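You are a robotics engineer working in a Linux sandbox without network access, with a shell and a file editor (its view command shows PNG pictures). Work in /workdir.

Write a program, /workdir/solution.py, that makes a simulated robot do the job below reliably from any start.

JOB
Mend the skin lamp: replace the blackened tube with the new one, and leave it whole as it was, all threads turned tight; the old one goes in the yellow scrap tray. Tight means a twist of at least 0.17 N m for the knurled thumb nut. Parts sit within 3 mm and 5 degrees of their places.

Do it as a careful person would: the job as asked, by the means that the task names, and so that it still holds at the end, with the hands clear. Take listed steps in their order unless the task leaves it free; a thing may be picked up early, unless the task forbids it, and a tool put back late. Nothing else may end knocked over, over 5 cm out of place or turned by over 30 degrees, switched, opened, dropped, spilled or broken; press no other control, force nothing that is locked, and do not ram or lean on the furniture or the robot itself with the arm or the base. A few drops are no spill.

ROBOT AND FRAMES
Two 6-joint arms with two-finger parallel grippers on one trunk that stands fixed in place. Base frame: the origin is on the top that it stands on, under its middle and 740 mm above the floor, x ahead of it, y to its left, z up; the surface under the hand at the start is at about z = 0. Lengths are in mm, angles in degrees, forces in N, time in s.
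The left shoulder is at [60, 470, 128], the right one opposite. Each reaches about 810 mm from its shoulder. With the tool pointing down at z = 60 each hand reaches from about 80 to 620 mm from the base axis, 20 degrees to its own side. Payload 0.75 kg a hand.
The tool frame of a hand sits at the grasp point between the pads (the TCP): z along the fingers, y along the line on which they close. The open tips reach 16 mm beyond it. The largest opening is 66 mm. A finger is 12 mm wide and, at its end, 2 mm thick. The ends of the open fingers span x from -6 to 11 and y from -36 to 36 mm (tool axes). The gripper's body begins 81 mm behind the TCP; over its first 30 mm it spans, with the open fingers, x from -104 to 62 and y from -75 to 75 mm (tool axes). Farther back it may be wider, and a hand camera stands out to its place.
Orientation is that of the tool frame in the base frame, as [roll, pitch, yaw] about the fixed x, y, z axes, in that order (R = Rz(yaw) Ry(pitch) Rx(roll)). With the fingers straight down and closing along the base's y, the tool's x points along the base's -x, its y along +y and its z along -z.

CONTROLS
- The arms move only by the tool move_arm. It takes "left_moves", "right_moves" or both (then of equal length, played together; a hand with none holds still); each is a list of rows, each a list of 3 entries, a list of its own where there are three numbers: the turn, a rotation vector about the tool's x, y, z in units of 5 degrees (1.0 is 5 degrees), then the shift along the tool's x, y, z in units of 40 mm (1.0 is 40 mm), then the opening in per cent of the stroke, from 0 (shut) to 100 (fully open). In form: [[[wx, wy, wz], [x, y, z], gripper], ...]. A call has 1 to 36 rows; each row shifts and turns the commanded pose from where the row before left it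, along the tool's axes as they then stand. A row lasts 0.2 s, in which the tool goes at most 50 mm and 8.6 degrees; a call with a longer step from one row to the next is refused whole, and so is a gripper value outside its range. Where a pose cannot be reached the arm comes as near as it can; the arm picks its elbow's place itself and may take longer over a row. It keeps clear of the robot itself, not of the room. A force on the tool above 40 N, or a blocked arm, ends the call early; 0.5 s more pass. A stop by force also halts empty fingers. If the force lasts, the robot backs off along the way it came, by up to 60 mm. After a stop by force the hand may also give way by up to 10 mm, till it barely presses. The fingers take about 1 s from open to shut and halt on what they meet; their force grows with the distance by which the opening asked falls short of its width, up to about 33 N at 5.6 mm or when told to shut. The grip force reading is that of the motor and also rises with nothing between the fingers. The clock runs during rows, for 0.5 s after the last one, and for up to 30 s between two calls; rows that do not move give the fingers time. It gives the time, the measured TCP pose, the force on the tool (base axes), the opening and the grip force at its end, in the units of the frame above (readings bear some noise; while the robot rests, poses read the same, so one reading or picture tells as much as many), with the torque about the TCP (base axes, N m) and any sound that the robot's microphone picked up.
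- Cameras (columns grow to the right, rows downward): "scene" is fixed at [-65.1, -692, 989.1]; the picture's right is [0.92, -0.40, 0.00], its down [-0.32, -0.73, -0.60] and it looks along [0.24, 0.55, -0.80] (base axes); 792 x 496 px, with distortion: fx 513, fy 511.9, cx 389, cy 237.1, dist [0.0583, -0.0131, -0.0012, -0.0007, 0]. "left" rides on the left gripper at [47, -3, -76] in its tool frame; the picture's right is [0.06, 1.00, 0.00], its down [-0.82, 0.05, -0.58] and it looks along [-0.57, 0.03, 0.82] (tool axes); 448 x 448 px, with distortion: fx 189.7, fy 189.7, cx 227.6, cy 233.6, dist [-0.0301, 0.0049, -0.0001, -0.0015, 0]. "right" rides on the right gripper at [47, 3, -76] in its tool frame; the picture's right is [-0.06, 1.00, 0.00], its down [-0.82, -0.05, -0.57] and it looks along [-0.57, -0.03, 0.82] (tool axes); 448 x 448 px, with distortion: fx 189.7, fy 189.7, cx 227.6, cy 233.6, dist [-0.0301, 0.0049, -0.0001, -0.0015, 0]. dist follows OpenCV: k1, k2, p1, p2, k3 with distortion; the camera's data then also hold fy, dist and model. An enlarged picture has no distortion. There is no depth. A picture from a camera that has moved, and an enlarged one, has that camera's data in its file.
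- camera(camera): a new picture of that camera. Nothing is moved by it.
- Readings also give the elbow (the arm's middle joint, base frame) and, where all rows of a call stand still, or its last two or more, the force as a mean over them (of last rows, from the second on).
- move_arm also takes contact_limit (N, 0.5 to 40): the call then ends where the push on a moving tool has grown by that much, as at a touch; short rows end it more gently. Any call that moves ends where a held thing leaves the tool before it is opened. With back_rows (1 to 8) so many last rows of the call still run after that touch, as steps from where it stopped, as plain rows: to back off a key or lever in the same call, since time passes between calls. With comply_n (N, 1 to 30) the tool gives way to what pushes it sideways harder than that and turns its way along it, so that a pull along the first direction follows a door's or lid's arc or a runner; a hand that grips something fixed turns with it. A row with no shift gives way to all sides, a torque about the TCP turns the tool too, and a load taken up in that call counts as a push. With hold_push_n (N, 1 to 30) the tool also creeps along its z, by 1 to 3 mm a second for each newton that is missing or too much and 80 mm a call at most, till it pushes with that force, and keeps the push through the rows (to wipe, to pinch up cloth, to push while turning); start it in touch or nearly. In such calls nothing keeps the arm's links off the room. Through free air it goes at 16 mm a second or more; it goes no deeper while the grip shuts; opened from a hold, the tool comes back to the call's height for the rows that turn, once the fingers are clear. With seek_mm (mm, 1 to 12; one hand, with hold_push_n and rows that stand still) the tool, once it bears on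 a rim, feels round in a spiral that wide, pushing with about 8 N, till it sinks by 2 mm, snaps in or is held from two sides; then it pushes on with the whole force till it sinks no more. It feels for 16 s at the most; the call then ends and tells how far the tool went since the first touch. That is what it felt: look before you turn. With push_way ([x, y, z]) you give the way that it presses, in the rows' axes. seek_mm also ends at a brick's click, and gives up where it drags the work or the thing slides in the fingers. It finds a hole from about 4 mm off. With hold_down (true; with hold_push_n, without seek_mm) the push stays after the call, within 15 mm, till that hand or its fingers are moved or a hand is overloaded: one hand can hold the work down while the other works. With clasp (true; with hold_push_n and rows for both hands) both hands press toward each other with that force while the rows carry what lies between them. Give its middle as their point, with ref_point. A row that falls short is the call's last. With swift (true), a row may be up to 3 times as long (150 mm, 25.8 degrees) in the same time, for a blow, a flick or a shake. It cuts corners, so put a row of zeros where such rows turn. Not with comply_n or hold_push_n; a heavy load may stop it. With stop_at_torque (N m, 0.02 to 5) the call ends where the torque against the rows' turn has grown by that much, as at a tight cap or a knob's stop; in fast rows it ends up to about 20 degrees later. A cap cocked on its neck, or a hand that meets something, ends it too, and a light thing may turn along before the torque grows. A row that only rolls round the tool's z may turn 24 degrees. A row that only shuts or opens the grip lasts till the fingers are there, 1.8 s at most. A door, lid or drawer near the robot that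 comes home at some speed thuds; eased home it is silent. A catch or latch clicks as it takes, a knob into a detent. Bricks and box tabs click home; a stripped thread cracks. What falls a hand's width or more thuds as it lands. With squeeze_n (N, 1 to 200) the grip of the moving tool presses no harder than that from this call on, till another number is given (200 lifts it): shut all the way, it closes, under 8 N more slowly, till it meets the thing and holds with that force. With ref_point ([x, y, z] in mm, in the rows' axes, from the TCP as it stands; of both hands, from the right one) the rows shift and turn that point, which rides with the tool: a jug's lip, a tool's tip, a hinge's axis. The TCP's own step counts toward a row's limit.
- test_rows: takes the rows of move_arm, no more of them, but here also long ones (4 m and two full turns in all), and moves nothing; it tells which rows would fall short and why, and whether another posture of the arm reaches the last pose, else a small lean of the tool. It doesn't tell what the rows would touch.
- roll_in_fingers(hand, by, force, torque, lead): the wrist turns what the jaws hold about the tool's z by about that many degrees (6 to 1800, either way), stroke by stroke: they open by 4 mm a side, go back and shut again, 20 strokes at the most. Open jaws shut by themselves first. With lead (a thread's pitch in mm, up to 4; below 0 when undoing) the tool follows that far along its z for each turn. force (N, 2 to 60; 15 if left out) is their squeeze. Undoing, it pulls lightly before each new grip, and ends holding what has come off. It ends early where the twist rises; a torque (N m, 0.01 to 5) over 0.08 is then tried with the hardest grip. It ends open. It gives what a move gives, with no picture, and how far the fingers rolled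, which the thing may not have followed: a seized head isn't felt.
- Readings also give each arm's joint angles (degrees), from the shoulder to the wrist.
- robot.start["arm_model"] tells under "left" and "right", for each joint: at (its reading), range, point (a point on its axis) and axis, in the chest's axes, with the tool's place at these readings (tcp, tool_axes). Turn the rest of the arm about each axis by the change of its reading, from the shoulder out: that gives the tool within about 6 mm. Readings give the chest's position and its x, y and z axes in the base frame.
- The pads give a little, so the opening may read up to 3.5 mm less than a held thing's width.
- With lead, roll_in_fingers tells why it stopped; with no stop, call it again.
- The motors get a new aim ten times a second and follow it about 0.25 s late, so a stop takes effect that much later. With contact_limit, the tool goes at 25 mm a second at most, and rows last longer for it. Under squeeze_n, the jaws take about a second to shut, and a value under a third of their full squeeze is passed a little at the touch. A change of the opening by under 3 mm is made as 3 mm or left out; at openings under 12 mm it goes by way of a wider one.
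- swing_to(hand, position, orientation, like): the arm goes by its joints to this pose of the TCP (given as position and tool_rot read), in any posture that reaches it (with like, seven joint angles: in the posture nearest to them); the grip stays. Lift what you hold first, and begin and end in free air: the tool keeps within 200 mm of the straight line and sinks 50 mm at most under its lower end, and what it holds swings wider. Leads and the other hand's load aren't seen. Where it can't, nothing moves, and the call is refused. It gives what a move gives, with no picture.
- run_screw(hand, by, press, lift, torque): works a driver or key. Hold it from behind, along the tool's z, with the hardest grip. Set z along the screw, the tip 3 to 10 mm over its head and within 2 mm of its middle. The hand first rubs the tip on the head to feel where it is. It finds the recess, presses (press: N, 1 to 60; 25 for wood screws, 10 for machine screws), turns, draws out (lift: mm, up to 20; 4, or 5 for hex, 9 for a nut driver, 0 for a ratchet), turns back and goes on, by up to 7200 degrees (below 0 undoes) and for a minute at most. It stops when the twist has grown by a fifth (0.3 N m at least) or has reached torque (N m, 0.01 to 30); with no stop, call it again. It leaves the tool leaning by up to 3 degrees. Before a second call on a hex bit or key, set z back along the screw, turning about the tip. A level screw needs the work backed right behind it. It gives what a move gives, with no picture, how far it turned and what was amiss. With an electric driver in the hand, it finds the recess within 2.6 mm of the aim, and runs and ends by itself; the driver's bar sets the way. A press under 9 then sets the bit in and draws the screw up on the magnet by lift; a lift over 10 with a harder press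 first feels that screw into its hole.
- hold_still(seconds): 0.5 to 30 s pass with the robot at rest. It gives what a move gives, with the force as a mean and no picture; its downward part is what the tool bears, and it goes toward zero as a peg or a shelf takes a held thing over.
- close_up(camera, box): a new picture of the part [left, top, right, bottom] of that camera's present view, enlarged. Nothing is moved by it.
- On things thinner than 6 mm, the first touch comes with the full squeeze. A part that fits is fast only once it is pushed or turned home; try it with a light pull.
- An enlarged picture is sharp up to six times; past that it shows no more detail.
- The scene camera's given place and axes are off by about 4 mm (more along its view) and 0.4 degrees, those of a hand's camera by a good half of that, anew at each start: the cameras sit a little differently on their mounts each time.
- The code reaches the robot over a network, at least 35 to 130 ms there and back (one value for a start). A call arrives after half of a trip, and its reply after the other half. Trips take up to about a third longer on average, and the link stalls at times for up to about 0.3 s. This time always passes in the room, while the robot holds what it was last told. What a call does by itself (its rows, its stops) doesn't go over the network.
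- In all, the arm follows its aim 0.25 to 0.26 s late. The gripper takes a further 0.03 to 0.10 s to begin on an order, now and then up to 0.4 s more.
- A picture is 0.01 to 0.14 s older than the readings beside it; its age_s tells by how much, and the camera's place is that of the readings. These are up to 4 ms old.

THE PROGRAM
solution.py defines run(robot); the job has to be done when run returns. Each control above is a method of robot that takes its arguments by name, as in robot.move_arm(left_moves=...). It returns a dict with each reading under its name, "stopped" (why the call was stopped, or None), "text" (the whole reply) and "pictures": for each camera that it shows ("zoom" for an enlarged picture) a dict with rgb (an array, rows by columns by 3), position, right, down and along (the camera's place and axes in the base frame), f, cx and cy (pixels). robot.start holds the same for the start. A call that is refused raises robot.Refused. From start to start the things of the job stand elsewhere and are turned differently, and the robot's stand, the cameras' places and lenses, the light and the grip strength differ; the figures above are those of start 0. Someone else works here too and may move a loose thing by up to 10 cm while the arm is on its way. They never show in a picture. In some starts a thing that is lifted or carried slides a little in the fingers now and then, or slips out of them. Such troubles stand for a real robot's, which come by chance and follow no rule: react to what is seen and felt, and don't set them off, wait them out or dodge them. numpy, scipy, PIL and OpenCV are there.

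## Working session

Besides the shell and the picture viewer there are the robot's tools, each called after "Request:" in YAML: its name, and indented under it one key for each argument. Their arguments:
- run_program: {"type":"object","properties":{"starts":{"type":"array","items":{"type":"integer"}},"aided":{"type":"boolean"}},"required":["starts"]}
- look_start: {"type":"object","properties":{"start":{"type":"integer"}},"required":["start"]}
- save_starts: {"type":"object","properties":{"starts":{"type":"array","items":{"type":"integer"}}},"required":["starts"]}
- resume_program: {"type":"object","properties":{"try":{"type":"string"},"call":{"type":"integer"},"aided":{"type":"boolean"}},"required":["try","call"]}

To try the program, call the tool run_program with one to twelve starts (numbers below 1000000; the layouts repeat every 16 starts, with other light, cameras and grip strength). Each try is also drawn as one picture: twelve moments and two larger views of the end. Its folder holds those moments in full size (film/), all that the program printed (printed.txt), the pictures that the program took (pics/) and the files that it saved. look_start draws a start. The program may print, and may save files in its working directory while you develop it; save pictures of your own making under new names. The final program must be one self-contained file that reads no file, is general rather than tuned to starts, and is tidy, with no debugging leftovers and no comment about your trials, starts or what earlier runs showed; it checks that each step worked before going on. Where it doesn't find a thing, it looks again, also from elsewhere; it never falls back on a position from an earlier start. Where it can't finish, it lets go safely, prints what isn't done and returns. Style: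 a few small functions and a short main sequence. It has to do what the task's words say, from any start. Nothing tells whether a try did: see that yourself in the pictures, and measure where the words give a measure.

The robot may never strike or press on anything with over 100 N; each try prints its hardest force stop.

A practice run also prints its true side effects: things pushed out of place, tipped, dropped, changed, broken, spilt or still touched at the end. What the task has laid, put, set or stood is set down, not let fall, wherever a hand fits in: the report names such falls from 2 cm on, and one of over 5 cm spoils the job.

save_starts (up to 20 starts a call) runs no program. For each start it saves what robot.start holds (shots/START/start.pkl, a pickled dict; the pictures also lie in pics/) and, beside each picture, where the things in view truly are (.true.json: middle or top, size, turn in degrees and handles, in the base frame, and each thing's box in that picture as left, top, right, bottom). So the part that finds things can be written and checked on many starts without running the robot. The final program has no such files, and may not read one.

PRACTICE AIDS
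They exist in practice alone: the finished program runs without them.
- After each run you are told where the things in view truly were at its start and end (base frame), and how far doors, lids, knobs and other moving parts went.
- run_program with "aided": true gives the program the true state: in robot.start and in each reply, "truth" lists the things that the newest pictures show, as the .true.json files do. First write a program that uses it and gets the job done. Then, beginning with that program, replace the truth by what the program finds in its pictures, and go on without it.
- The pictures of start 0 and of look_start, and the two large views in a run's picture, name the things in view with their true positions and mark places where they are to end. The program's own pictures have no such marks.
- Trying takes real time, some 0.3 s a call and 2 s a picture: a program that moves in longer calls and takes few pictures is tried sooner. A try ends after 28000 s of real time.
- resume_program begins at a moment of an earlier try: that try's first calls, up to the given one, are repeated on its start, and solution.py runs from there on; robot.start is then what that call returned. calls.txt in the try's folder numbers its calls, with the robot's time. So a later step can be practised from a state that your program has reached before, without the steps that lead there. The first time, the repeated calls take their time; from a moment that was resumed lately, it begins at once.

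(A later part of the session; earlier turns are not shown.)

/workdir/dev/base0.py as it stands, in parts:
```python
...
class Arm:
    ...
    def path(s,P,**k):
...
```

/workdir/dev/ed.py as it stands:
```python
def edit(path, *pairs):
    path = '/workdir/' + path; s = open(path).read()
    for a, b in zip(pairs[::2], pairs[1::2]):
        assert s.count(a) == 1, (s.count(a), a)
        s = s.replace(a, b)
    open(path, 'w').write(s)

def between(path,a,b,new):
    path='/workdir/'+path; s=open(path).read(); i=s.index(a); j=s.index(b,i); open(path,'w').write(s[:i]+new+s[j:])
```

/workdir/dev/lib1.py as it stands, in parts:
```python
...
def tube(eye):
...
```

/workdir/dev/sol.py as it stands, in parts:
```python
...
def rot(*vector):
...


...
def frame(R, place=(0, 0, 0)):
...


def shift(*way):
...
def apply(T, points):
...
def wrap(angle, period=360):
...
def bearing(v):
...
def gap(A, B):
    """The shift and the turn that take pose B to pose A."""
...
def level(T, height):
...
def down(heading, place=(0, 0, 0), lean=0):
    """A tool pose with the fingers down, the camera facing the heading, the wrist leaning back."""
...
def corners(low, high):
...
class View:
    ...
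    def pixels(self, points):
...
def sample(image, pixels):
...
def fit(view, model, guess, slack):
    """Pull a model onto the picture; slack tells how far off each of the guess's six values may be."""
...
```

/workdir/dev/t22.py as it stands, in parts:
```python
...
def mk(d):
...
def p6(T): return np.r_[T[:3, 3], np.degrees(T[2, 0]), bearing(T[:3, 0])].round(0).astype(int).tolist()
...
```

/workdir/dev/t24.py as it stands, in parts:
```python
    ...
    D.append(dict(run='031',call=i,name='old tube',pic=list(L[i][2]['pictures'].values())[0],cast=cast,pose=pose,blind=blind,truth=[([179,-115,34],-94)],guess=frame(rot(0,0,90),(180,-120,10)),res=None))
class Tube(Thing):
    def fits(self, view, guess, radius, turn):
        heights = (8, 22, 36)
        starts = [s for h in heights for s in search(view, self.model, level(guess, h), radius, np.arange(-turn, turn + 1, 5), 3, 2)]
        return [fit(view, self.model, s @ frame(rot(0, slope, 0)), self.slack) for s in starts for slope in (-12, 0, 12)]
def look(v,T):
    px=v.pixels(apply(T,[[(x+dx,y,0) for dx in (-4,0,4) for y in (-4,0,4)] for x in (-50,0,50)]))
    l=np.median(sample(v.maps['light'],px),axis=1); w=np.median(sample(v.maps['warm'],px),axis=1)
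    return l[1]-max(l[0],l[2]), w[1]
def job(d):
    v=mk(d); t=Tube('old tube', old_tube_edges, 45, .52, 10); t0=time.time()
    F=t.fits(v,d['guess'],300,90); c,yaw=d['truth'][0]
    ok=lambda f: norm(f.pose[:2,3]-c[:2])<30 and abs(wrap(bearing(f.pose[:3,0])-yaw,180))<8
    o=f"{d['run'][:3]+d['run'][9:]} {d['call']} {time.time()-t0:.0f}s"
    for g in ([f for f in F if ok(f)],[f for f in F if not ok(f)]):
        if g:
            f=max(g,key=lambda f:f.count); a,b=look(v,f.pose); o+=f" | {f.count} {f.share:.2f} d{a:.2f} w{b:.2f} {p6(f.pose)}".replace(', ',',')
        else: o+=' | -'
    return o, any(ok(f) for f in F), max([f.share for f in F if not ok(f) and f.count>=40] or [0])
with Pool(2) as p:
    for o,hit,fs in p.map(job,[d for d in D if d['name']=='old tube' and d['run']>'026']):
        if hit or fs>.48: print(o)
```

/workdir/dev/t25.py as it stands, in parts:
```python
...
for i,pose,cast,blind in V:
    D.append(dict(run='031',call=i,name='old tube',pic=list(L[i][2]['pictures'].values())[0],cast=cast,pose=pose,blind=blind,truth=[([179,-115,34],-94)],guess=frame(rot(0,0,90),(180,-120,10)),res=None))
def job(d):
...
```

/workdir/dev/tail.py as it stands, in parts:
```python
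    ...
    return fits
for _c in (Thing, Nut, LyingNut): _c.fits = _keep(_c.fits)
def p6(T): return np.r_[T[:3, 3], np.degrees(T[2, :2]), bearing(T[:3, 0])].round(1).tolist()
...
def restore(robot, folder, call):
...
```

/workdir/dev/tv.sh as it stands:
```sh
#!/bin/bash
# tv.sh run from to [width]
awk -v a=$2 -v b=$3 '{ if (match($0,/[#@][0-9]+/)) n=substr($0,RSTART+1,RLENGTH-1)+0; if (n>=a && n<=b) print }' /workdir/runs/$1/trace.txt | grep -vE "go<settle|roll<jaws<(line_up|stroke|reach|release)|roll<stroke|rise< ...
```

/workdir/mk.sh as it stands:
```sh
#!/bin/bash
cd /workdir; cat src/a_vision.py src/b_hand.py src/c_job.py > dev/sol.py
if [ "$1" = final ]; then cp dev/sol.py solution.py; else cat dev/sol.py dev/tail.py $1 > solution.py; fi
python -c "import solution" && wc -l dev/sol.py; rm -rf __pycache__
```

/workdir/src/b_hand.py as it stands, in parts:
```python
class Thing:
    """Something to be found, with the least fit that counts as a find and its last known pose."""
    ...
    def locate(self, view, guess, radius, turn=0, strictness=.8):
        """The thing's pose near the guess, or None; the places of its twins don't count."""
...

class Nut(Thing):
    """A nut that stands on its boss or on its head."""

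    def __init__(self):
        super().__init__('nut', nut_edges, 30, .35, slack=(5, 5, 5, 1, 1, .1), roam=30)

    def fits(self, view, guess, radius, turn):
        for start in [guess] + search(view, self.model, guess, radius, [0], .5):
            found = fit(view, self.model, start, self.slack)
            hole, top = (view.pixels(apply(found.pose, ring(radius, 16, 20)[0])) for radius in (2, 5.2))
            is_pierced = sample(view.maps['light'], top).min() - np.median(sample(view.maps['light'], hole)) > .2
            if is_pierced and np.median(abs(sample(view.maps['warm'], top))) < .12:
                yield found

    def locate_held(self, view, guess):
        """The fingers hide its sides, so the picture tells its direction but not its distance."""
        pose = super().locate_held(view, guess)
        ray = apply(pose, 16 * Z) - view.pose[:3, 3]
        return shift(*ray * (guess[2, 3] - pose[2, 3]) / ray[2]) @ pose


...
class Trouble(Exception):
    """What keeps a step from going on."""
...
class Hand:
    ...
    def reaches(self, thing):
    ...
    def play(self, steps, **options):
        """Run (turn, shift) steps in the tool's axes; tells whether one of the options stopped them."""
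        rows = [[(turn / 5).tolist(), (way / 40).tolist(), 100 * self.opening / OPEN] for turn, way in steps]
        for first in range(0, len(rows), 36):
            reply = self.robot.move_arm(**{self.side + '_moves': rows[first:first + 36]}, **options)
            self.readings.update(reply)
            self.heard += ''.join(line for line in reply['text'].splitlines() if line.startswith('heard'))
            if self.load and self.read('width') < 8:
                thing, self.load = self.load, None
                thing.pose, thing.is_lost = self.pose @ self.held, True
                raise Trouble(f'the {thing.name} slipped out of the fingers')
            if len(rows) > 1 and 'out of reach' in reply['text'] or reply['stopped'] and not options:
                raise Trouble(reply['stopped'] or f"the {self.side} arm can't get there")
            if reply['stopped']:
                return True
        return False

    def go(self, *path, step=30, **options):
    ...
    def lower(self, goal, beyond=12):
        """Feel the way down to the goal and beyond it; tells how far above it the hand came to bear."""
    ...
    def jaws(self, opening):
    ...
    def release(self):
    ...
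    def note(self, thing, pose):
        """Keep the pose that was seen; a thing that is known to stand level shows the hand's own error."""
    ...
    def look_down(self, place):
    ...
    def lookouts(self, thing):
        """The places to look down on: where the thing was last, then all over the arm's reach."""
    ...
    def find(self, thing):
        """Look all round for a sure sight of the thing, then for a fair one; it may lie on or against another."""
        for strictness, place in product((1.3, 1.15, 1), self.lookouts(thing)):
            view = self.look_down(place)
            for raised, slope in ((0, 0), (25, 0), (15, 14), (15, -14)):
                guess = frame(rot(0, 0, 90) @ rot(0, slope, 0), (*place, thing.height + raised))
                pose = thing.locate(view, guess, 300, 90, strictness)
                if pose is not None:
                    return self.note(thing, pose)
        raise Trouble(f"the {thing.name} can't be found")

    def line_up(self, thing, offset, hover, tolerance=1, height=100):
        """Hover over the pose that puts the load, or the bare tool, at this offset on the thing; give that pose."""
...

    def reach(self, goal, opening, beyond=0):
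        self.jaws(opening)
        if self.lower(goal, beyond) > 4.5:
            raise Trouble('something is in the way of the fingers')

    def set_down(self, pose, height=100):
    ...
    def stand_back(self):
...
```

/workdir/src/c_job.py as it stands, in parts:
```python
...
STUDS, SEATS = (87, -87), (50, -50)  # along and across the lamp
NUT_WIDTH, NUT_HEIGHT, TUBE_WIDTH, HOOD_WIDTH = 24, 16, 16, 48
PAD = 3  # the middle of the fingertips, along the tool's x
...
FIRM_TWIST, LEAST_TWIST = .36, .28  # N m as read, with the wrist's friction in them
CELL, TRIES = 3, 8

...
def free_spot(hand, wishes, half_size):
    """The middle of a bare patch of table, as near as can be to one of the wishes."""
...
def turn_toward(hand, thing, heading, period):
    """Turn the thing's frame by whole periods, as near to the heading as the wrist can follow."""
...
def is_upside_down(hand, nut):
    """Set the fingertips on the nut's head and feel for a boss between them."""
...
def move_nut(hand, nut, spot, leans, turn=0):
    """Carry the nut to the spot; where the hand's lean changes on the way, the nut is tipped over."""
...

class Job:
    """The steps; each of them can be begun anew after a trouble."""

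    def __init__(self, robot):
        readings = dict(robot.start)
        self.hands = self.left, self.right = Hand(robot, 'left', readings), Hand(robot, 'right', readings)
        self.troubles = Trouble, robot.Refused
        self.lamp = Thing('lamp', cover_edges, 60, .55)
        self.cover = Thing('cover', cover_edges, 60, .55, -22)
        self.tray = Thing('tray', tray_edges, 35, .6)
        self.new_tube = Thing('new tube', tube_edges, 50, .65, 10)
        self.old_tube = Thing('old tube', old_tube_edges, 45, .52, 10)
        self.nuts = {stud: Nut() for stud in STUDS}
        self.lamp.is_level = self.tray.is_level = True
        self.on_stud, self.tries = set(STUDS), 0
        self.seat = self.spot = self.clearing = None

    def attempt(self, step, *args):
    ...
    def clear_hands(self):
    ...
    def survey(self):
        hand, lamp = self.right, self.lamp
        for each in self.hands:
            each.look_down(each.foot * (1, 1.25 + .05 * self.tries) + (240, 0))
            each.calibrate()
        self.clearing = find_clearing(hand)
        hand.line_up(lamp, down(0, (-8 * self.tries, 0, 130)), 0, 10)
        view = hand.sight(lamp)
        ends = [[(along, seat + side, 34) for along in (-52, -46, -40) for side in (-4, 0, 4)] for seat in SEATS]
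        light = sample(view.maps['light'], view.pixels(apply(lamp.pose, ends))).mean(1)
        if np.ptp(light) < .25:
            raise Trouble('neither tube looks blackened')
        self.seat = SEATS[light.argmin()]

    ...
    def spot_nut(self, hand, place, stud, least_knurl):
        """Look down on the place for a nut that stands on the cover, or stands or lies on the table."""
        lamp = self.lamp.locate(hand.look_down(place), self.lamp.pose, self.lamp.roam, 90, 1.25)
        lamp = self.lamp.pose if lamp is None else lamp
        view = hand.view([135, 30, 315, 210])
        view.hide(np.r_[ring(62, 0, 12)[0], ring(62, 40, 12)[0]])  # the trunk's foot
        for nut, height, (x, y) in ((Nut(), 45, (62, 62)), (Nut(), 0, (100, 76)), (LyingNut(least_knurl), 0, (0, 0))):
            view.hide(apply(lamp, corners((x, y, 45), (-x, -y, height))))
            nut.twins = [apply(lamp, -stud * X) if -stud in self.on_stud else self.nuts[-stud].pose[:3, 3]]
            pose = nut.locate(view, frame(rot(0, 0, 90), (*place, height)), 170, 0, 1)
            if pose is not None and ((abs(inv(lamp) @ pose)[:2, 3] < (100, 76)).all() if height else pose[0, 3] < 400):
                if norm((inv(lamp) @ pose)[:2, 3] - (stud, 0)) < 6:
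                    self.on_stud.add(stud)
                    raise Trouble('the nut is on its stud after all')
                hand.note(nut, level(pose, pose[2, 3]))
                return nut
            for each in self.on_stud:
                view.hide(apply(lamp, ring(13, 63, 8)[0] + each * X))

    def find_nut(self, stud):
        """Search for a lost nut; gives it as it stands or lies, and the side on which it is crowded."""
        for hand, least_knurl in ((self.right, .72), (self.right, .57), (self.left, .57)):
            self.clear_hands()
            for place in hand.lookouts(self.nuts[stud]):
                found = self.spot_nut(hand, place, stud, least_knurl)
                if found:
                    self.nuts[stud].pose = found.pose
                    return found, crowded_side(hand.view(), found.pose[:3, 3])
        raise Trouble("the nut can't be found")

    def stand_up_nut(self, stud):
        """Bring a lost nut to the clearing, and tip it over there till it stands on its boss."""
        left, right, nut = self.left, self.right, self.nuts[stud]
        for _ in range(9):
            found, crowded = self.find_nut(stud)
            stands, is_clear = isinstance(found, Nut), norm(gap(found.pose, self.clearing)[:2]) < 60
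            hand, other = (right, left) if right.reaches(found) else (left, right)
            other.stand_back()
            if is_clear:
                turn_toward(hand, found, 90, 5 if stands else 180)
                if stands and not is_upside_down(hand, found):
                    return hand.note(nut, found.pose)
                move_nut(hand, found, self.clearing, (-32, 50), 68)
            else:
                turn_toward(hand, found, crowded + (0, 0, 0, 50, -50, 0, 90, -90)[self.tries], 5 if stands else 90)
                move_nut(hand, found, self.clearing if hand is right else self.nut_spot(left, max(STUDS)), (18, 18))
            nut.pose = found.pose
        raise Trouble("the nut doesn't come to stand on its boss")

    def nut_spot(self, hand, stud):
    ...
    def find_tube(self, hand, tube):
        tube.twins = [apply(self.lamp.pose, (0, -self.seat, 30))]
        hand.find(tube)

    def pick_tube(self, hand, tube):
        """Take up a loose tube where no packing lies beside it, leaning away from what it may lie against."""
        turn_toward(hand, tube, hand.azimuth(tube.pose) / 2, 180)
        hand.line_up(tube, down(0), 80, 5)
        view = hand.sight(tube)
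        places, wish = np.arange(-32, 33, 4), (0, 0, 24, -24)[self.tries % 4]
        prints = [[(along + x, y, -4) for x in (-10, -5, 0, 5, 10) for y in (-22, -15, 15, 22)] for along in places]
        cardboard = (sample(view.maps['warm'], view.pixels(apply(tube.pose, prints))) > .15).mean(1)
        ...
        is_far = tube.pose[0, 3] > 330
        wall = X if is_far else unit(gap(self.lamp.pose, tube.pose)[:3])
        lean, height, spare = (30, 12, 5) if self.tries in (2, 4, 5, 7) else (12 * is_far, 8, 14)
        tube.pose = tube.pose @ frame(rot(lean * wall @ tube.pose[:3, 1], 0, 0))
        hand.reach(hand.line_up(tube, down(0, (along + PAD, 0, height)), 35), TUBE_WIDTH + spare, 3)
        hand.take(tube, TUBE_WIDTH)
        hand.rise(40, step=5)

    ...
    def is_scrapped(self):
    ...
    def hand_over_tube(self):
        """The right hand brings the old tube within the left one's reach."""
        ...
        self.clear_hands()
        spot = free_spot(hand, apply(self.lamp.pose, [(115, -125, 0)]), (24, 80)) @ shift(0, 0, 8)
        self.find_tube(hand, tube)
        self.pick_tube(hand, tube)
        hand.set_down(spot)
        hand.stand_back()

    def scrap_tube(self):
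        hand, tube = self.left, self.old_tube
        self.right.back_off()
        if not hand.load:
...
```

View /workdir/v/a.png

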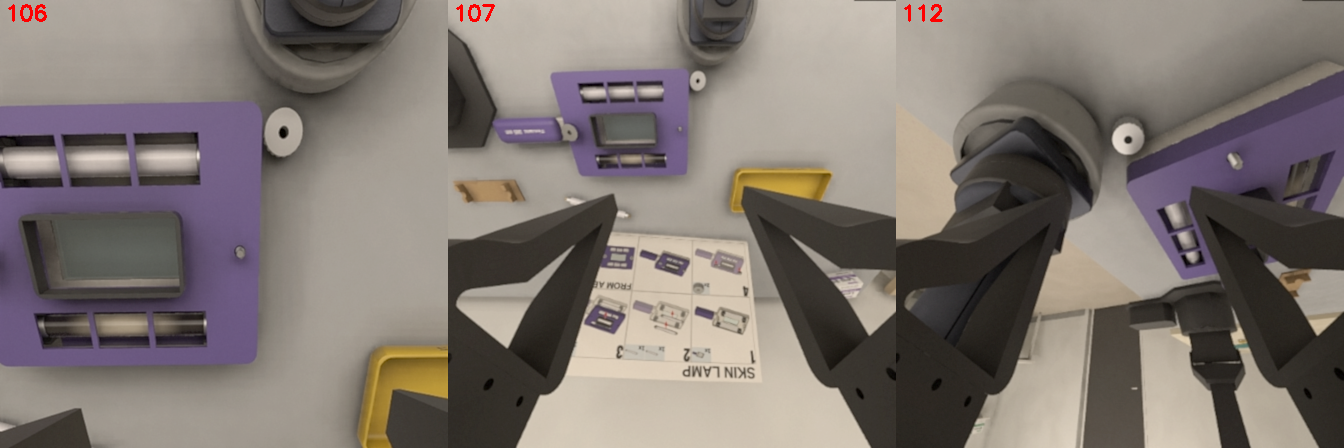

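```bash
cd /workdir && python - <<'E'
import pickle
for s in ('41','52'):
    L=pickle.load(open(f'runs/030_start{s}/log.pkl','rb')); n=0
    for i,(nm,k,r) in enumerate(L):
        if 'out of reach' in r.get('text','') and n<5:
            n+=1; sd='left' if 'left_moves' in k else 'right'
            print(s,i,sd,len(k[sd+'_moves']),r[sd+'_position'],r[sd+'_tool_rot'],r['stopped'],[l[:260] for l in r['text'].split('\n') if 'out of reach' in l])
E
```

```text
41 143 right 26 [51.0, 41.6, 124.3] [-175.9, 11.0, 142.5] None ["right hand out of reach, approached as far as the arm can: row 19 (row 19: the arm would meet the robot's body; short by 12.0 mm and 3.0 degrees)"]
41 146 right 2 [51.0, 41.6, 124.3] [-175.9, 11.0, 142.5] None ["right hand out of reach, approached as far as the arm can: row 1 (row 1: the arm would meet the robot's body; short by 3.0 mm and 0.0 degrees)"]
41 147 right 16 [51.0, 41.6, 124.3] [-175.9, 11.0, 142.5] None ["right hand out of reach, approached as far as the arm can: row 1 (row 1: the arm would meet the robot's body; short by 6.0 mm and 0.0 degrees)"]
41 151 right 16 [51.0, 41.6, 124.3] [-175.9, 11.0, 142.5] None ["right hand out of reach, approached as far as the arm can: row 1 (row 1: the arm would meet the robot's body; short by 5.0 mm and 0.0 degrees)"]
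41 154 right 2 [51.0, 41.6, 124.3] [-175.9, 11.0, 142.5] None ["right hand out of reach, approached as far as the arm can: row 1 (row 1: the arm would meet the robot's body; short by 3.0 mm and 0.0 degrees)"]
52 113 right 7 [70.0, -14.8, 94.2] [179.0, 17.7, 64.6] None ["right hand out of reach, approached as far as the arm can: row 1 (row 1: the arm would meet the robot's body; short by 10.0 mm and 2.0 degrees)"]
52 128 right 27 [70.3, -14.3, 108.6] [179.4, 18.3, 124.6] None ["right hand out of reach, approached as far as the arm can: row 27 (row 27: the arm would meet the robot's body; short by 11.0 mm and 0.0 degrees)"]
52 170 right 8 [70.5, -17.0, 95.3] [179.3, 17.6, 64.8] None ["right hand out of reach, approached as far as the arm can: row 2 (row 2: the arm would meet the robot's body; short by 6.0 mm and 1.0 degrees)"]
52 185 right 25 [71.2, -14.7, 134.0] [179.6, 18.5, 164.7] None ["right hand out of reach, approached as far as the arm can: row 23 (row 23: the arm would meet the robot's body; short by 8.0 mm and 0.0 degrees)"]
```

```bash
cd /workdir && python - <<'E'
import sys; sys.path.insert(0,'dev')
from ed import *
edit('src/b_hand.py',
'''class Nut(Thing):
''','''class Tube(Thing):
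    """A tube, known also by how much darker it is at its ends; a loose one may lie askew on other things."""

    def __init__(self, name, model, share, darkening):
        super().__init__(name, model, 45, share, 10)
        self.darkening = darkening

    def fits(self, view, guess, radius, turn):
        fits = super().fits(view, guess, radius, turn)
        if radius > 20:
            fits += super().fits(view, shift(0, 0, 20) @ guess, radius, turn)
            skews = [frame(rot(0, *skew)) for skew in product((-9, 0, 9), repeat=2)]
            fits = [fit(view, self.model, found.pose @ skew, self.slack) for found in fits for skew in skews]
        patches = [corners((x - 3, -3, 0), (x + 3, 3, 0)) for x in (0, -50, 50)]
        for found in fits:
            middle, *ends = np.median(sample(view.maps['light'], view.pixels(apply(found.pose, patches))), 1)
            if radius <= 20 or abs(middle - max(ends) - self.darkening) < .35:
                yield found


class Nut(Thing):
''',
'''        """Look all round for a sure sight of the thing, then for a fair one; it may lie on or against another."""
        for strictness, place in product((1.3, 1.15, 1), self.lookouts(thing)):
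            view = self.look_down(place)
            for raised, slope in ((0, 0), (25, 0), (15, 14), (15, -14)):
                guess = frame(rot(0, 0, 90) @ rot(0, slope, 0), (*place, thing.height + raised))
                pose = thing.locate(view, guess, 300, 90, strictness)
                if pose is not None:
''','''        """Look all round for a sure sight of the thing, then for a fair one; it may lie on another."""
        for strictness, place in product((1.3, 1.15, 1), self.lookouts(thing)):
            view = self.look_down(place)
            for raised in (0, 25):
                pose = thing.locate(view, frame(rot(0, 0, 90), (*place, thing.height + raised)), 300, 90, strictness)
                if pose is not None:
''',
'''            if len(rows) > 1 and 'out of reach' in reply['text'] or reply['stopped'] and not options:
''','''            if len(rows) > 1 and "robot's body" in reply['text']:
                self.play([(0 * Z, 20 * X @ self.pose[:3, :3])])
            if len(rows) > 1 and 'out of reach' in reply['text'] or reply['stopped'] and not options:
''')
edit('src/c_job.py',
'''CELL, TRIES = 3, 8''','''CELL, TRIES = 3, 10''',
'''        self.new_tube = Thing('new tube', tube_edges, 50, .65, 10)
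        self.old_tube = Thing('old tube', old_tube_edges, 45, .52, 10)
''','''        self.new_tube = Tube('new tube', tube_edges, .65, 0)
        self.old_tube = Tube('old tube', old_tube_edges, .45, 1)
''',
'''each.look_down(each.foot * (1, 1.25 + .05 * self.tries) + (240, 0))''','''each.look_down(each.foot + (240, -115 - 20 * self.tries))''',
'''else pose[0, 3] < 400)''','''else pose[0, 3] < 375)''',
'''class Job:
''','''def drag_nut(hand, nut, height):
    """Draw the nut out of a nook with the shut fingertips on top of it."""
    hand.reach(hand.line_up(nut, down(0, (3, 0, height + 3), 30) @ shift(-PAD, 0, -16), 50, 1.5), 0, 12)
    way = shift(*-55 * nut.pose[:3, 0])
    hand.go(shift(0, 0, -3) @ way @ hand.pose, step=4, contact_limit=15)
    hand.release()
    nut.pose = way @ nut.pose


class Job:
''',
'''        tube.twins = [apply(self.lamp.pose, (0, -self.seat, 30))]
''','''        tube.twins = apply(self.lamp.pose, [(0, -self.seat, 0), (69, 0, 0), (-69, 0, 0)])  # and the pairs of cradles
''')
between('src/c_job.py','        left, right, nut = self.left, self.right, self.nuts[stud]\n        for _ in range(9)','            nut.pose = found.pose\n        raise Trouble("the nut doesn\'t come','''        left, right, nut, is_free = self.left, self.right, self.nuts[stud], False
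        for moves in range(9):
            found, crowded = self.find_nut(stud)
            stands, is_clear = isinstance(found, Nut), norm(gap(found.pose, self.clearing)[:2]) < 60
            heading = 90 if is_free or is_clear else crowded + (0, 0, -50, 50, 90)[self.tries // 2]
            wrist = apply(down(heading, found.pose[:3, 3], 18), -200 * Z)
            hand, other = (left, right) if wrist[1] > 20 else (right, left)
            other.stand_back()
            turn_toward(hand, found, heading, 5 if stands else 180 if is_clear else 90)
            if is_clear and stands and not is_upside_down(hand, found):
                return hand.note(nut, found.pose)
            if is_clear:
                move_nut(hand, found, self.clearing, (-32, 50), 68)
            elif self.tries in (3, 5, 7) and not moves and found.pose[2, 3] < 20:
                drag_nut(hand, found, NUT_HEIGHT if stands else NUT_WIDTH)
            else:
                move_nut(hand, found, self.clearing if hand is right else self.nut_spot(left, max(STUDS)), (18, 18))
                is_free = True
''')
E
./mk.sh; cat > dev/t26.py <<'E'
from t25 import *
def job(d):
    v=mk(d); t0=time.time(); old='old' in d['name']
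    t=Tube('old tube', old_tube_edges, .45, 1) if old else Tube('new tube', tube_edges, .65, 0)
    t.twins=np.array([(82,-137),(130,-66),(130,-206)])
    F=[f for f in t.fits(v,level(d['guess'],10),300,90) if f.count>=45 and all(norm(f.pose[:2, 3] - w[:2]) > 25 for w in t.twins)]; c,yaw=d['truth'][0]
    ok=lambda f: norm(f.pose[:2,3]-c[:2])<32 and abs(wrap(bearing(f.pose[:3,0])-yaw,180))<8
    o=f"{d['run'][:3]+d['run'][9:]} {d['call']} {d['name'][0]} {time.time()-t0:.0f}s"
    A,B=[f for f in F if ok(f)],[f for f in F if not ok(f)]
    for g in (A,B):
        if g:
            f=max(g,key=lambda f:f.count); o+=f" | {f.count} {f.share:.2f} {p6(f.pose)}".replace(', ',',')
        else: o+=' | -'
    return o if (B and max(f.share for f in B)>t.share) or A and (not old or max(f.share for f in A)<.8) else None
with Pool(2) as p:
    for o in p.map(job,[d for d in D if d['truth'] and d['run']>'026']):
        if o: print(o)
E
cd dev; OMP_NUM_THREADS=1 python t26.py
```

```text
1116 dev/sol.py
02633 224 o 5s | 77 0.74 [181,-147,18,-7,89] | -
02633 250 o 3s | 75 0.72 [183,-150,9,-13,87] | -
02633 276 o 5s | 76 0.73 [181,-147,18,-6,89] | -
02633 302 o 5s | 73 0.70 [182,-148,15,-9,88] | -
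02633 328 o 4s | 77 0.74 [183,-149,13,-11,88] | -
02633 354 o 4s | 74 0.71 [181,-146,19,-7,89] | -
02633 380 o 4s | 77 0.74 [183,-149,13,-11,88] | -
02643 335 n 3s | 76 0.90 [296,-425,-5,0,87] | 81 0.88 [296,-434,-4,11,93]
02648 256 n 5s | 101 0.97 [296,-509,7,-4,136] | 70 0.67 [270,-485,12,0,136]
02648 280 n 4s | 102 0.98 [258,-391,10,-9,137] | -
02649 223 n 5s | 101 0.97 [295,-327,0,8,92] | -
02650 379 n 3s | 104 1.00 [310,-470,9,-3,173] | 57 0.55 [252,-744,27,8,92]
02650 402 n 3s | 90 0.87 [220,-282,-9,6,173] | 59 0.57 [109,-148,21,-9,89]
02651 215 o 6s | 83 0.80 [255,138,23,7,91] | -
02651 221 n 4s | 98 0.94 [347,-440,12,-2,120] | -
02652 367 n 3s | 75 0.72 [291,-236,12,-1,70] | 45 0.43 [157,-173,31,-2,90]
02652 369 n 3s | 99 0.95 [306,-225,-2,15,67] | 48 0.46 [261,-760,30,-11,91]
02652 390 n 4s | 99 0.95 [261,-206,13,1,69] | 50 0.48 [126,-315,14,-3,89]
02737 319 o 4s | 61 0.77 [334,-180,1,7,70] | -
02737 321 o 3s | - | 55 0.53 [114,-38,50,-7,-175]
02737 331 o 5s | 98 0.94 [337,-176,-3,-9,60] | 98 0.94 [338,-177,-5,-11,58]
02737 337 o 4s | 95 0.91 [338,-168,11,7,66] | 51 0.49 [341,-169,16,-6,59]
02741 392 n 5s | 98 0.94 [219,-647,-4,-8,42] | 49 0.47 [351,-773,27,-1,91]
02751 319 n 4s | 101 0.97 [347,-441,11,-2,120] | -
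02752 228 o 4s | 53 0.51 [246,125,18,9,85] | 48 0.46 [241,129,12,-9,76]
02752 230 o 3s | 77 0.74 [241,123,21,-2,91] | 46 0.44 [233,124,26,-9,82]
02752 240 o 5s | - | 48 0.46 [239,129,23,-12,81]
02752 242 o 6s | 81 0.78 [232,121,28,-14,88] | -
02752 262 o 4s | - | 52 0.50 [240,126,5,-10,81]
02752 274 o 6s | 81 0.78 [232,121,27,-13,88] | -
02754 363 n 4s | 104 1.00 [332,-358,15,-10,161] | -
02755 378 o 5s | 89 0.86 [362,3,5,-5,107] | 48 0.46 [658,30,2,-15,59]
02755 410 o 6s | 90 0.87 [363,2,0,-13,106] | 62 0.60 [649,-21,31,6,159]
02755 453 o 5s | 101 0.97 [352,5,6,7,106] | 54 0.52 [356,5,7,-2,97]
02755 486 o 6s | 89 0.86 [352,5,7,11,107] | 48 0.46 [354,3,11,-9,97]
02755 520 o 4s | 97 0.93 [351,5,9,2,105] | 50 0.48 [354,5,13,0,98]
02755 553 o 5s | 87 0.84 [352,5,6,9,106] | 48 0.46 [355,2,7,-11,96]
030100 447 n 4s | 70 0.67 [293,-236,13,-2,70] | 64 0.62 [290,-235,16,-9,63]
030100 449 n 3s | 100 0.96 [309,-231,5,12,68] | -
030102 438 o 4s | 66 0.63 [181,-127,16,3,86] | 56 0.54 [176,-120,35,-11,97]
030102 440 o 5s | - | 48 0.46 [182,-121,30,-9,101]
030102 450 o 6s | 48 0.46 [175,-140,7,1,89] | -
030102 454 o 4s | 64 0.62 [179,-125,19,4,87] | -
030102 456 o 7s | 65 0.62 [181,-129,12,1,86] | 58 0.56 [175,-120,35,-12,97]
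030102 468 o 7s | 52 0.50 [176,-138,11,2,88] | -
03033 542 n 5s | - | 70 0.67 [78,-169,12,9,92]
03033 544 n 4s | 100 0.96 [295,-328,3,8,92] | 46 0.44 [273,-749,34,-6,96]
03037 245 o 4s | 58 0.74 [352,-168,-1,3,78] | -
03037 313 o 5s | 83 0.80 [251,-27,9,-4,89] | -
03037 405 o 5s | 91 0.88 [248,-29,8,-7,88] | 56 0.54 [251,-29,9,-6,83]
03037 475 n 3s | 55 0.61 [258,-339,19,-7,79] | 55 0.53 [198,-141,28,7,91]
03037 477 n 3s | 98 0.94 [267,-336,-1,10,84] | -
03053 425 o 4s | 92 0.88 [371,-16,17,-4,92] | 70 0.67 [658,-129,14,8,154]
031 2 o 4s | 59 0.57 [173,-122,15,-1,92] | 49 0.47 [177,-122,16,-2,97]
031 3 o 3s | 67 0.64 [176,-120,36,5,88] | -
031 5 o 4s | 59 0.57 [172,-121,16,8,93] | 51 0.49 [176,-121,19,8,98]
031 6 o 3s | 64 0.62 [174,-120,40,10,88] | -
031 8 o 3s | 52 0.50 [173,-121,42,10,88] | -
031 11 o 4s | 64 0.62 [178,-122,29,6,88] | 50 0.48 [176,-123,19,6,95]
031 12 o 3s | 54 0.70 [178,-123,29,-1,88] | -
```

```bash
cd /workdir && python - <<'E'
import sys; sys.path.insert(0,'dev')
from ed import *
edit('src/b_hand.py',
'''abs(middle - max(ends) - self.darkening) < .35:''','''abs(middle - max(ends) - self.darkening) < .35 and found.pose[0, 3] < 520:''',
'''    def reach(self, goal, opening, beyond=0):
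        self.jaws(opening)
        if self.lower(goal, beyond) > 4.5:
''','''    def reach(self, goal, opening, beyond=0, leeway=4.5):
        self.jaws(opening)
        if self.lower(goal, beyond) > leeway:
''')
edit('src/c_job.py',
'''50, 1.5), 0, 12)
    way =''','''50, 1.5), 0, 12, 8)
    way =''',
'''        hand.find(tube)
''','''        hand.find(tube)
        tube.pose = level(tube.pose, max(tube.pose[2, 3], 8))
''',
'''        hand.reach(hand.line_up(tube, down(0, (along + PAD, 0, height)), 35), TUBE_WIDTH + spare, 3)
''','''        goal = hand.line_up(tube, down(0, (along + PAD, 0, height)), 35, 1 + .2 * self.tries)
        hand.reach(goal, TUBE_WIDTH + spare, 3, 16 if self.tries else 4.5)
''',
'''if self.tries in (2, 4, 5, 7) else''','''if self.tries in (3, 5, 6, 8) else''',
'''            self.find_tube(hand, tube)
            if self.is_scrapped():
                return
            if not hand.reaches(tube):
                self.hand_over_tube()
                self.find_tube(hand, tube)
            self.pick_tube(hand, tube)
''','''            if hand.reaches(tube):
                self.find_tube(hand, tube)
            if not hand.reaches(tube):
                self.hand_over_tube()
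                self.find_tube(hand, tube)
            if self.is_scrapped():
                return
            self.pick_tube(hand, tube)
''',
'''        self.clear_hands()
        spot = free_spot(hand, apply(self.lamp.pose, [(115, -125, 0)]), (24, 80)) @ shift(0, 0, 8)
        self.find_tube(hand, tube)
        self.pick_tube(hand, tube)
        hand.set_down(spot)
        hand.stand_back()
''','''        spot = free_spot(hand, apply(self.lamp.pose, [(115, -125, 0)]), (24, 80)) @ shift(0, 0, 8)
        self.find_tube(hand, tube)
        if not self.left.reaches(tube):
            self.pick_tube(hand, tube)
            hand.set_down(spot)
        hand.stand_back()
''')
E
cat > dev/x3.py <<'E'
def _run(robot):
    job, steps = restore(robot, '030_start102', 436)
    job.left.load = None; job.old_tube.is_lost = True; job.left.opening = 6; job.right.opening = 24
    for step in steps[:2]: print(job.attempt(*step))
E
./mk.sh dev/x3.py
```

```text
1119 dev/sol.py
```

Request:
resume_program:
  try: "030_start102"
  call: 436
  aided: true

```text
start 102: the program ran to its end; ended at 1115 s after 117 calls; force stops 0; side effects: none; picture: runs/032_start102/film.png
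truly, at the start (base frame, mm): lamp front cover middle [134.0, -130.0, 43.0], turned -90.0 degrees; white tube middle [84.0, -130.0, 30.0], turned -90.0 degrees; new tube middle [337.0, -359.0, 11.0], turned -17.0 degrees; knurled thumb nut middle [134.0, -43.0, 53.0], turned -90.0 degrees; knurled thumb nut middle [134.0, -217.0, 53.0], turned -90.0 degrees; blackened tube middle [184.0, -130.0, 30.0], turned -90.0 degrees; yellow scrap tray top [254.0, 160.0, 4.0], turned -90.0 degrees; leaflet middle [480.0, -68.0, 133.0], turned -101.0 degrees; yellow scrap tray middle [254.0, 160.0, 14.0], turned -90.0 degrees; tube packing rest middle [372.0, -406.0, 10.0], turned -124.0 degrees; skin lamp body middle [134.0, -198.0, 28.0], turned -90.0 degrees
truly, at the end (base frame, mm): lamp front cover middle [300.0, -737.0, 22.0], turned -91.0 degrees; white tube middle [79.0, -139.0, 30.0], turned -90.0 degrees; new tube middle [337.0, -359.0, 11.0], turned -17.0 degrees; knurled thumb nut middle [186.0, 19.0, 8.0], turned 111.0 degrees; knurled thumb nut middle [211.0, -286.0, 8.0], turned -163.0 degrees; blackened tube middle [255.0, 150.0, 12.0], turned -89.0 degrees; yellow scrap tray top [254.0, 159.0, 4.0], turned -90.0 degrees; tube packing rest middle [372.0, -406.0, 10.0], turned -124.0 degrees; lens tissue box middle [559.0, 420.0, 25.0], turned -79.0 degrees; yellow scrap tray middle [254.0, 159.0, 14.0], turned -90.0 degrees
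scrap_tube: something is in the way of the fingers
True
True
calls 117 real 234
```

```bash
cd /workdir && dev/tv.sh 032_start102 0 117 135 | grep -vE "travel|rise<release" | sed -E 's/ J [-0-9.]+ F [^ ]* / /' | head -90
```

```text
== scrap_tube [] #0
== clear_hands [] #0
== hand_over_tube [] #2
== find_tube [] #4
 @6 old tube 300 None [(44,0.42),(42,0.4)] [([179,-115,34],-94,57)]
 @6 old tube 300 None [(34,0.33),(33,0.32)] [([179,-115,34],-94,57)]
 @8 old tube 300 [171.9,-121.2,14.3,8.3,0.3,93.1] [(48,0.46),(44,0.42)] [([179,-115,34],-94,57)]
== pick_tube [] #8
 @12 old tube 20 None [(46,0.44),(41,0.39)] [([179,-115,34],-94,57)]
 @12 old tube 110 [179.1,-118.6,41.3,3.1,-0.1,87.7] [(40,0.38),(32,0.31)] [([179,-115,34],-94,57)]
 @14 old tube 20 [179,-118.3,41.6,1.9,-0.1,88.1] [(61,0.59),(35,0.34)] [([179,-115,34],-94,57)]
 lined old tube [-0.97 1.38 -1.89 0.91 0.04 -0.2 ] sag -0.2 
 @15 old tube 20 [179,-118.3,43.6,-0.3,-0.1,88.1] [(62,0.6),(48,0.46)] [([179,-115,34],-94,57)]
 @21 old tube 20 [179.6,-117.4,41.3,2.1,-0.1,87.8] [(59,0.57),(39,0.38)] [([179,-115,34],-94,57)]
 @26 old tube 20 [179.7,-117.8,39.7,4.2,-0.1,87.7] [(61,0.59),(36,0.38)] [([179,-115,34],-94,57)]
 @30 old tube 20 None [(57,0.55),(38,0.37)] [([179,-115,34],-94,57)]
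 @30 old tube 110 [179.3,-119.2,34.2,15.4,-0.1,87.5] [(53,0.51),(38,0.37)] [([179,-115,34],-94,57)]
 @32 old tube 20 [179.9,-118.5,31.8,15.1,0.1,86.1] [(68,0.65),(46,0.44)] [([179,-115,34],-94,57)]
 @36 old tube 20 [179.6,-118.5,31.8,15.1,0.1,86] [(67,0.64),(43,0.41)] [([179,-115,34],-94,57)]
 lined old tube [-0.2 0.41 0.43 0.12 -0.06 0.04] sag -0.2 
#38 r go<lower<reach [180.7,-116,37.7] w 30.0 L6 
 short -2.4 [ 1. 1.71 -2.37 0.04 0.14 -0.11]
#39 r roll<jaws<grip [181,-115.8,37.6] w 13.4 
#40 r go<rise<pick_tube [178.6,-120.8,66] w 13.4 
#42 r go<set_down<hand_over_tube [256.9,-22.8,46.3] w 13.4 
#43 r go<lower<set_down [256.4,-23.7,41.4] w 13.4 L6 row 3 T 
#44 r go<lower<set_down [256.2,-25.7,16.1] w 13.4 L8 row 16 T 
#45 r go<lower<set_down [255.2,-28.3,16.7] w 13.4 L11 row 6 T 
 short 3.8 [ 0.68 -1.36 3.84 -0.32 0.23 -0.26]
== find_tube [] #48
 @50 old tube 300 [251.9,-34.5,8.4,-6.4,-0.2,89.8] [(74,0.71),(35,0.34)] [([254,-28,8],-91,56)]
== is_scrapped [] #50
== pick_tube [] #50
 @53 old tube 20 [252.3,-31,10.3,2.1,-0,-88.7] [(68,0.65),(37,0.36)] [([254,-28,8],-91,56)]
 @55 old tube 20 [252.3,-29.9,8,5.2,0.1,-88.7] [(76,0.73),(47,0.45)] [([254,-28,8],-91,56)]
 lined old tube [-3.31 -2.33 -1.1 3.32 -0.19 -0.71] sag -7.3 
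 @56 old tube 20 [252.3,-29.5,7.1,7.2,0,-88.5] [(75,0.72),(42,0.4)] [([254,-28,8],-91,56)]
 @62 old tube 20 [253.3,-27.7,5.4,9.7,0,-87.8] [(81,0.78),(39,0.38)] [([254,-28,8],-91,56)]
 @64 old tube 20 [253.7,-28.3,5.3,8.5,0,-87.8] [(71,0.68),(57,0.55)] [([254,-28,8],-91,56)]
 @66 old tube 20 [253.2,-28.2,5.3,9.2,0,-87.8] [(78,0.75),(49,0.47)] [([254,-28,8],-91,56)]
 lined old tube [ 0.29 -0.59 3.3 0.58 -0.48 -0.1 ] sag -7.3 
#68 l go<lower<reach [254.4,-29,11.7] w 30.0 L6 row 16 T 
#69 l go<lower<reach [254.7,-29.4,11.7] w 29.7 L8 row 3 T 
#70 l go<lower<reach [255.1,-28.9,11.8] w 30.5 L11 
 short 5.4 [ 1.89 1.01 5.4 -0.54 -0.13 -0.06]
!! TROUBLE ('something is in the way of the fingers',) #70
== scrap_tube [] #76
== clear_hands [] #76
== find_tube [] #78
 @80 old tube 300 [250.9,-33.9,14.3,0.4,0.3,91.5] [(84,0.81),(42,0.4)] [([254,-28,8],-91,56)]
== is_scrapped [] #80
== pick_tube [] #80
 @83 old tube 20 [252.1,-31.1,10.5,1.9,-0,-88.9] [(75,0.72),(25,0.24)] [([254,-28,8],-91,56)]
 @86 old tube 20 [252.2,-30.2,8.7,3.9,-0,-88.9] [(69,0.66),(48,0.46)] [([254,-28,8],-91,56)]
 lined old tube [-0.04 -0.81 1.84 1.97 -0.09 -0.1 ] sag -7.3 
 @87 old tube 20 [252.2,-30.1,8.2,4.9,-0,-88.8] [(72,0.69),(34,0.33)] [([254,-28,8],-91,56)]
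 @90 old tube 20 [252.7,-27.5,5.4,9.5,-0.1,-88] [(81,0.78),(39,0.38)] [([254,-28,8],-91,56)]
 @92 old tube 20 [253.5,-28.3,4.8,8.7,-0.1,-87.8] [(69,0.66),(37,0.36)] [([254,-28,8],-91,56)]
 @96 old tube 20 [253.4,-27.9,5.3,8.5,-0.1,-87.8] [(79,0.76),(44,0.42)] [([254,-28,8],-91,56)]
 lined old tube [-0.08 -0.11 -2.88 0.31 0.02 0.13] sag -7.3 
#98 l go<lower<reach [254.2,-28.9,11.5] w 30.0 L6 row 14 T 
#99 l go<lower<reach [254.1,-28.5,11.4] w 30.0 L8 row 4 T 
#100 l go<lower<reach [254.6,-29.8,11.6] w 30.0 L11 row 4 T 
 short 5.2 [ 1.12 -0.11 5.22 -0.09 -0.1 -0.26]
#101 l roll<jaws<grip [252.4,-30.1,11.6] w 14.3 
#102 l go<rise<pick_tube [251.3,-26.1,37.4] w 14.3 
#103 l go<rise<scrap_tube [250.8,-25.8,67.7] w 14.3 
 @105 old tube 10 [247.9,146.2,94.5,-4,0.2,-88.3] [(66,0.76),(21,0.25)] [([251,148,92],-91,58)]
 @105 tray 20 [252.1,154.6,-0.6,-0.6,-0.1,92.5] [(76,0.88),(65,0.62)] [([254,160,14],-90,0)]
 @108 old tube 10 [252.3,155.4,56.3,-0.3,-0.3,-87.4] [(54,0.62),(22,0.28)] [([254,155,52],-90,57)]
 @108 tray 20 None [(51,0.73),(43,0.64)] [([254,160,14],-90,0)]
 @108 tray 110 [253.5,152.8,2.4,2.1,-0.8,93.7] [(51,0.73),(44,0.72)] [([254,160,14],-90,0)]
 @111 old tube 10 [254.2,150.4,56.2,-0.4,0.2,-86.3] [(53,0.6),(12,0.15)] [([256,151,55],-89,59)]
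 @111 tray 20 None [(53,0.75),(0,0)] [([254,160,14],-90,0)]
 @111 tray 110 [252.3,150.7,-0.8,0.2,-0.1,93.6] [(53,0.75),(43,0.67)] [([254,160,14],-90,0)]
 lined tray [ 1.97 -0.13 0.01 0.2 -0.12 0.05] sag -6.2 held [3.8,0.1,10.2,5,-0.2,179.8]
#112 l go<lower<scrap_tube [254.8,147.1,17.8] w 14.3 L6 row 21 T 
 short 1.5 [ 2.47 -0.43 1.51 -0.3 -0.04 0.25]
 @115 old tube 20 None [(52,0.5),(45,0.43)] [([255,150,12],-89,65)]
 @115 old tube 110 [251.7,145,14.8,5.3,-0.1,-86.4] [(60,0.58),(50,0.48)] [([255,150,12],-89,65)]
== is_scrapped [] #115
== clear_hands [] #115
```

```bash
cd /workdir && sed -i 's/for _c in (Thing, Nut, LyingNut)/for _c in (Thing, Tube, Nut, LyingNut)/' dev/tail.py && ./mk.sh dev/x2.py
```

```text
1119 dev/sol.py
```

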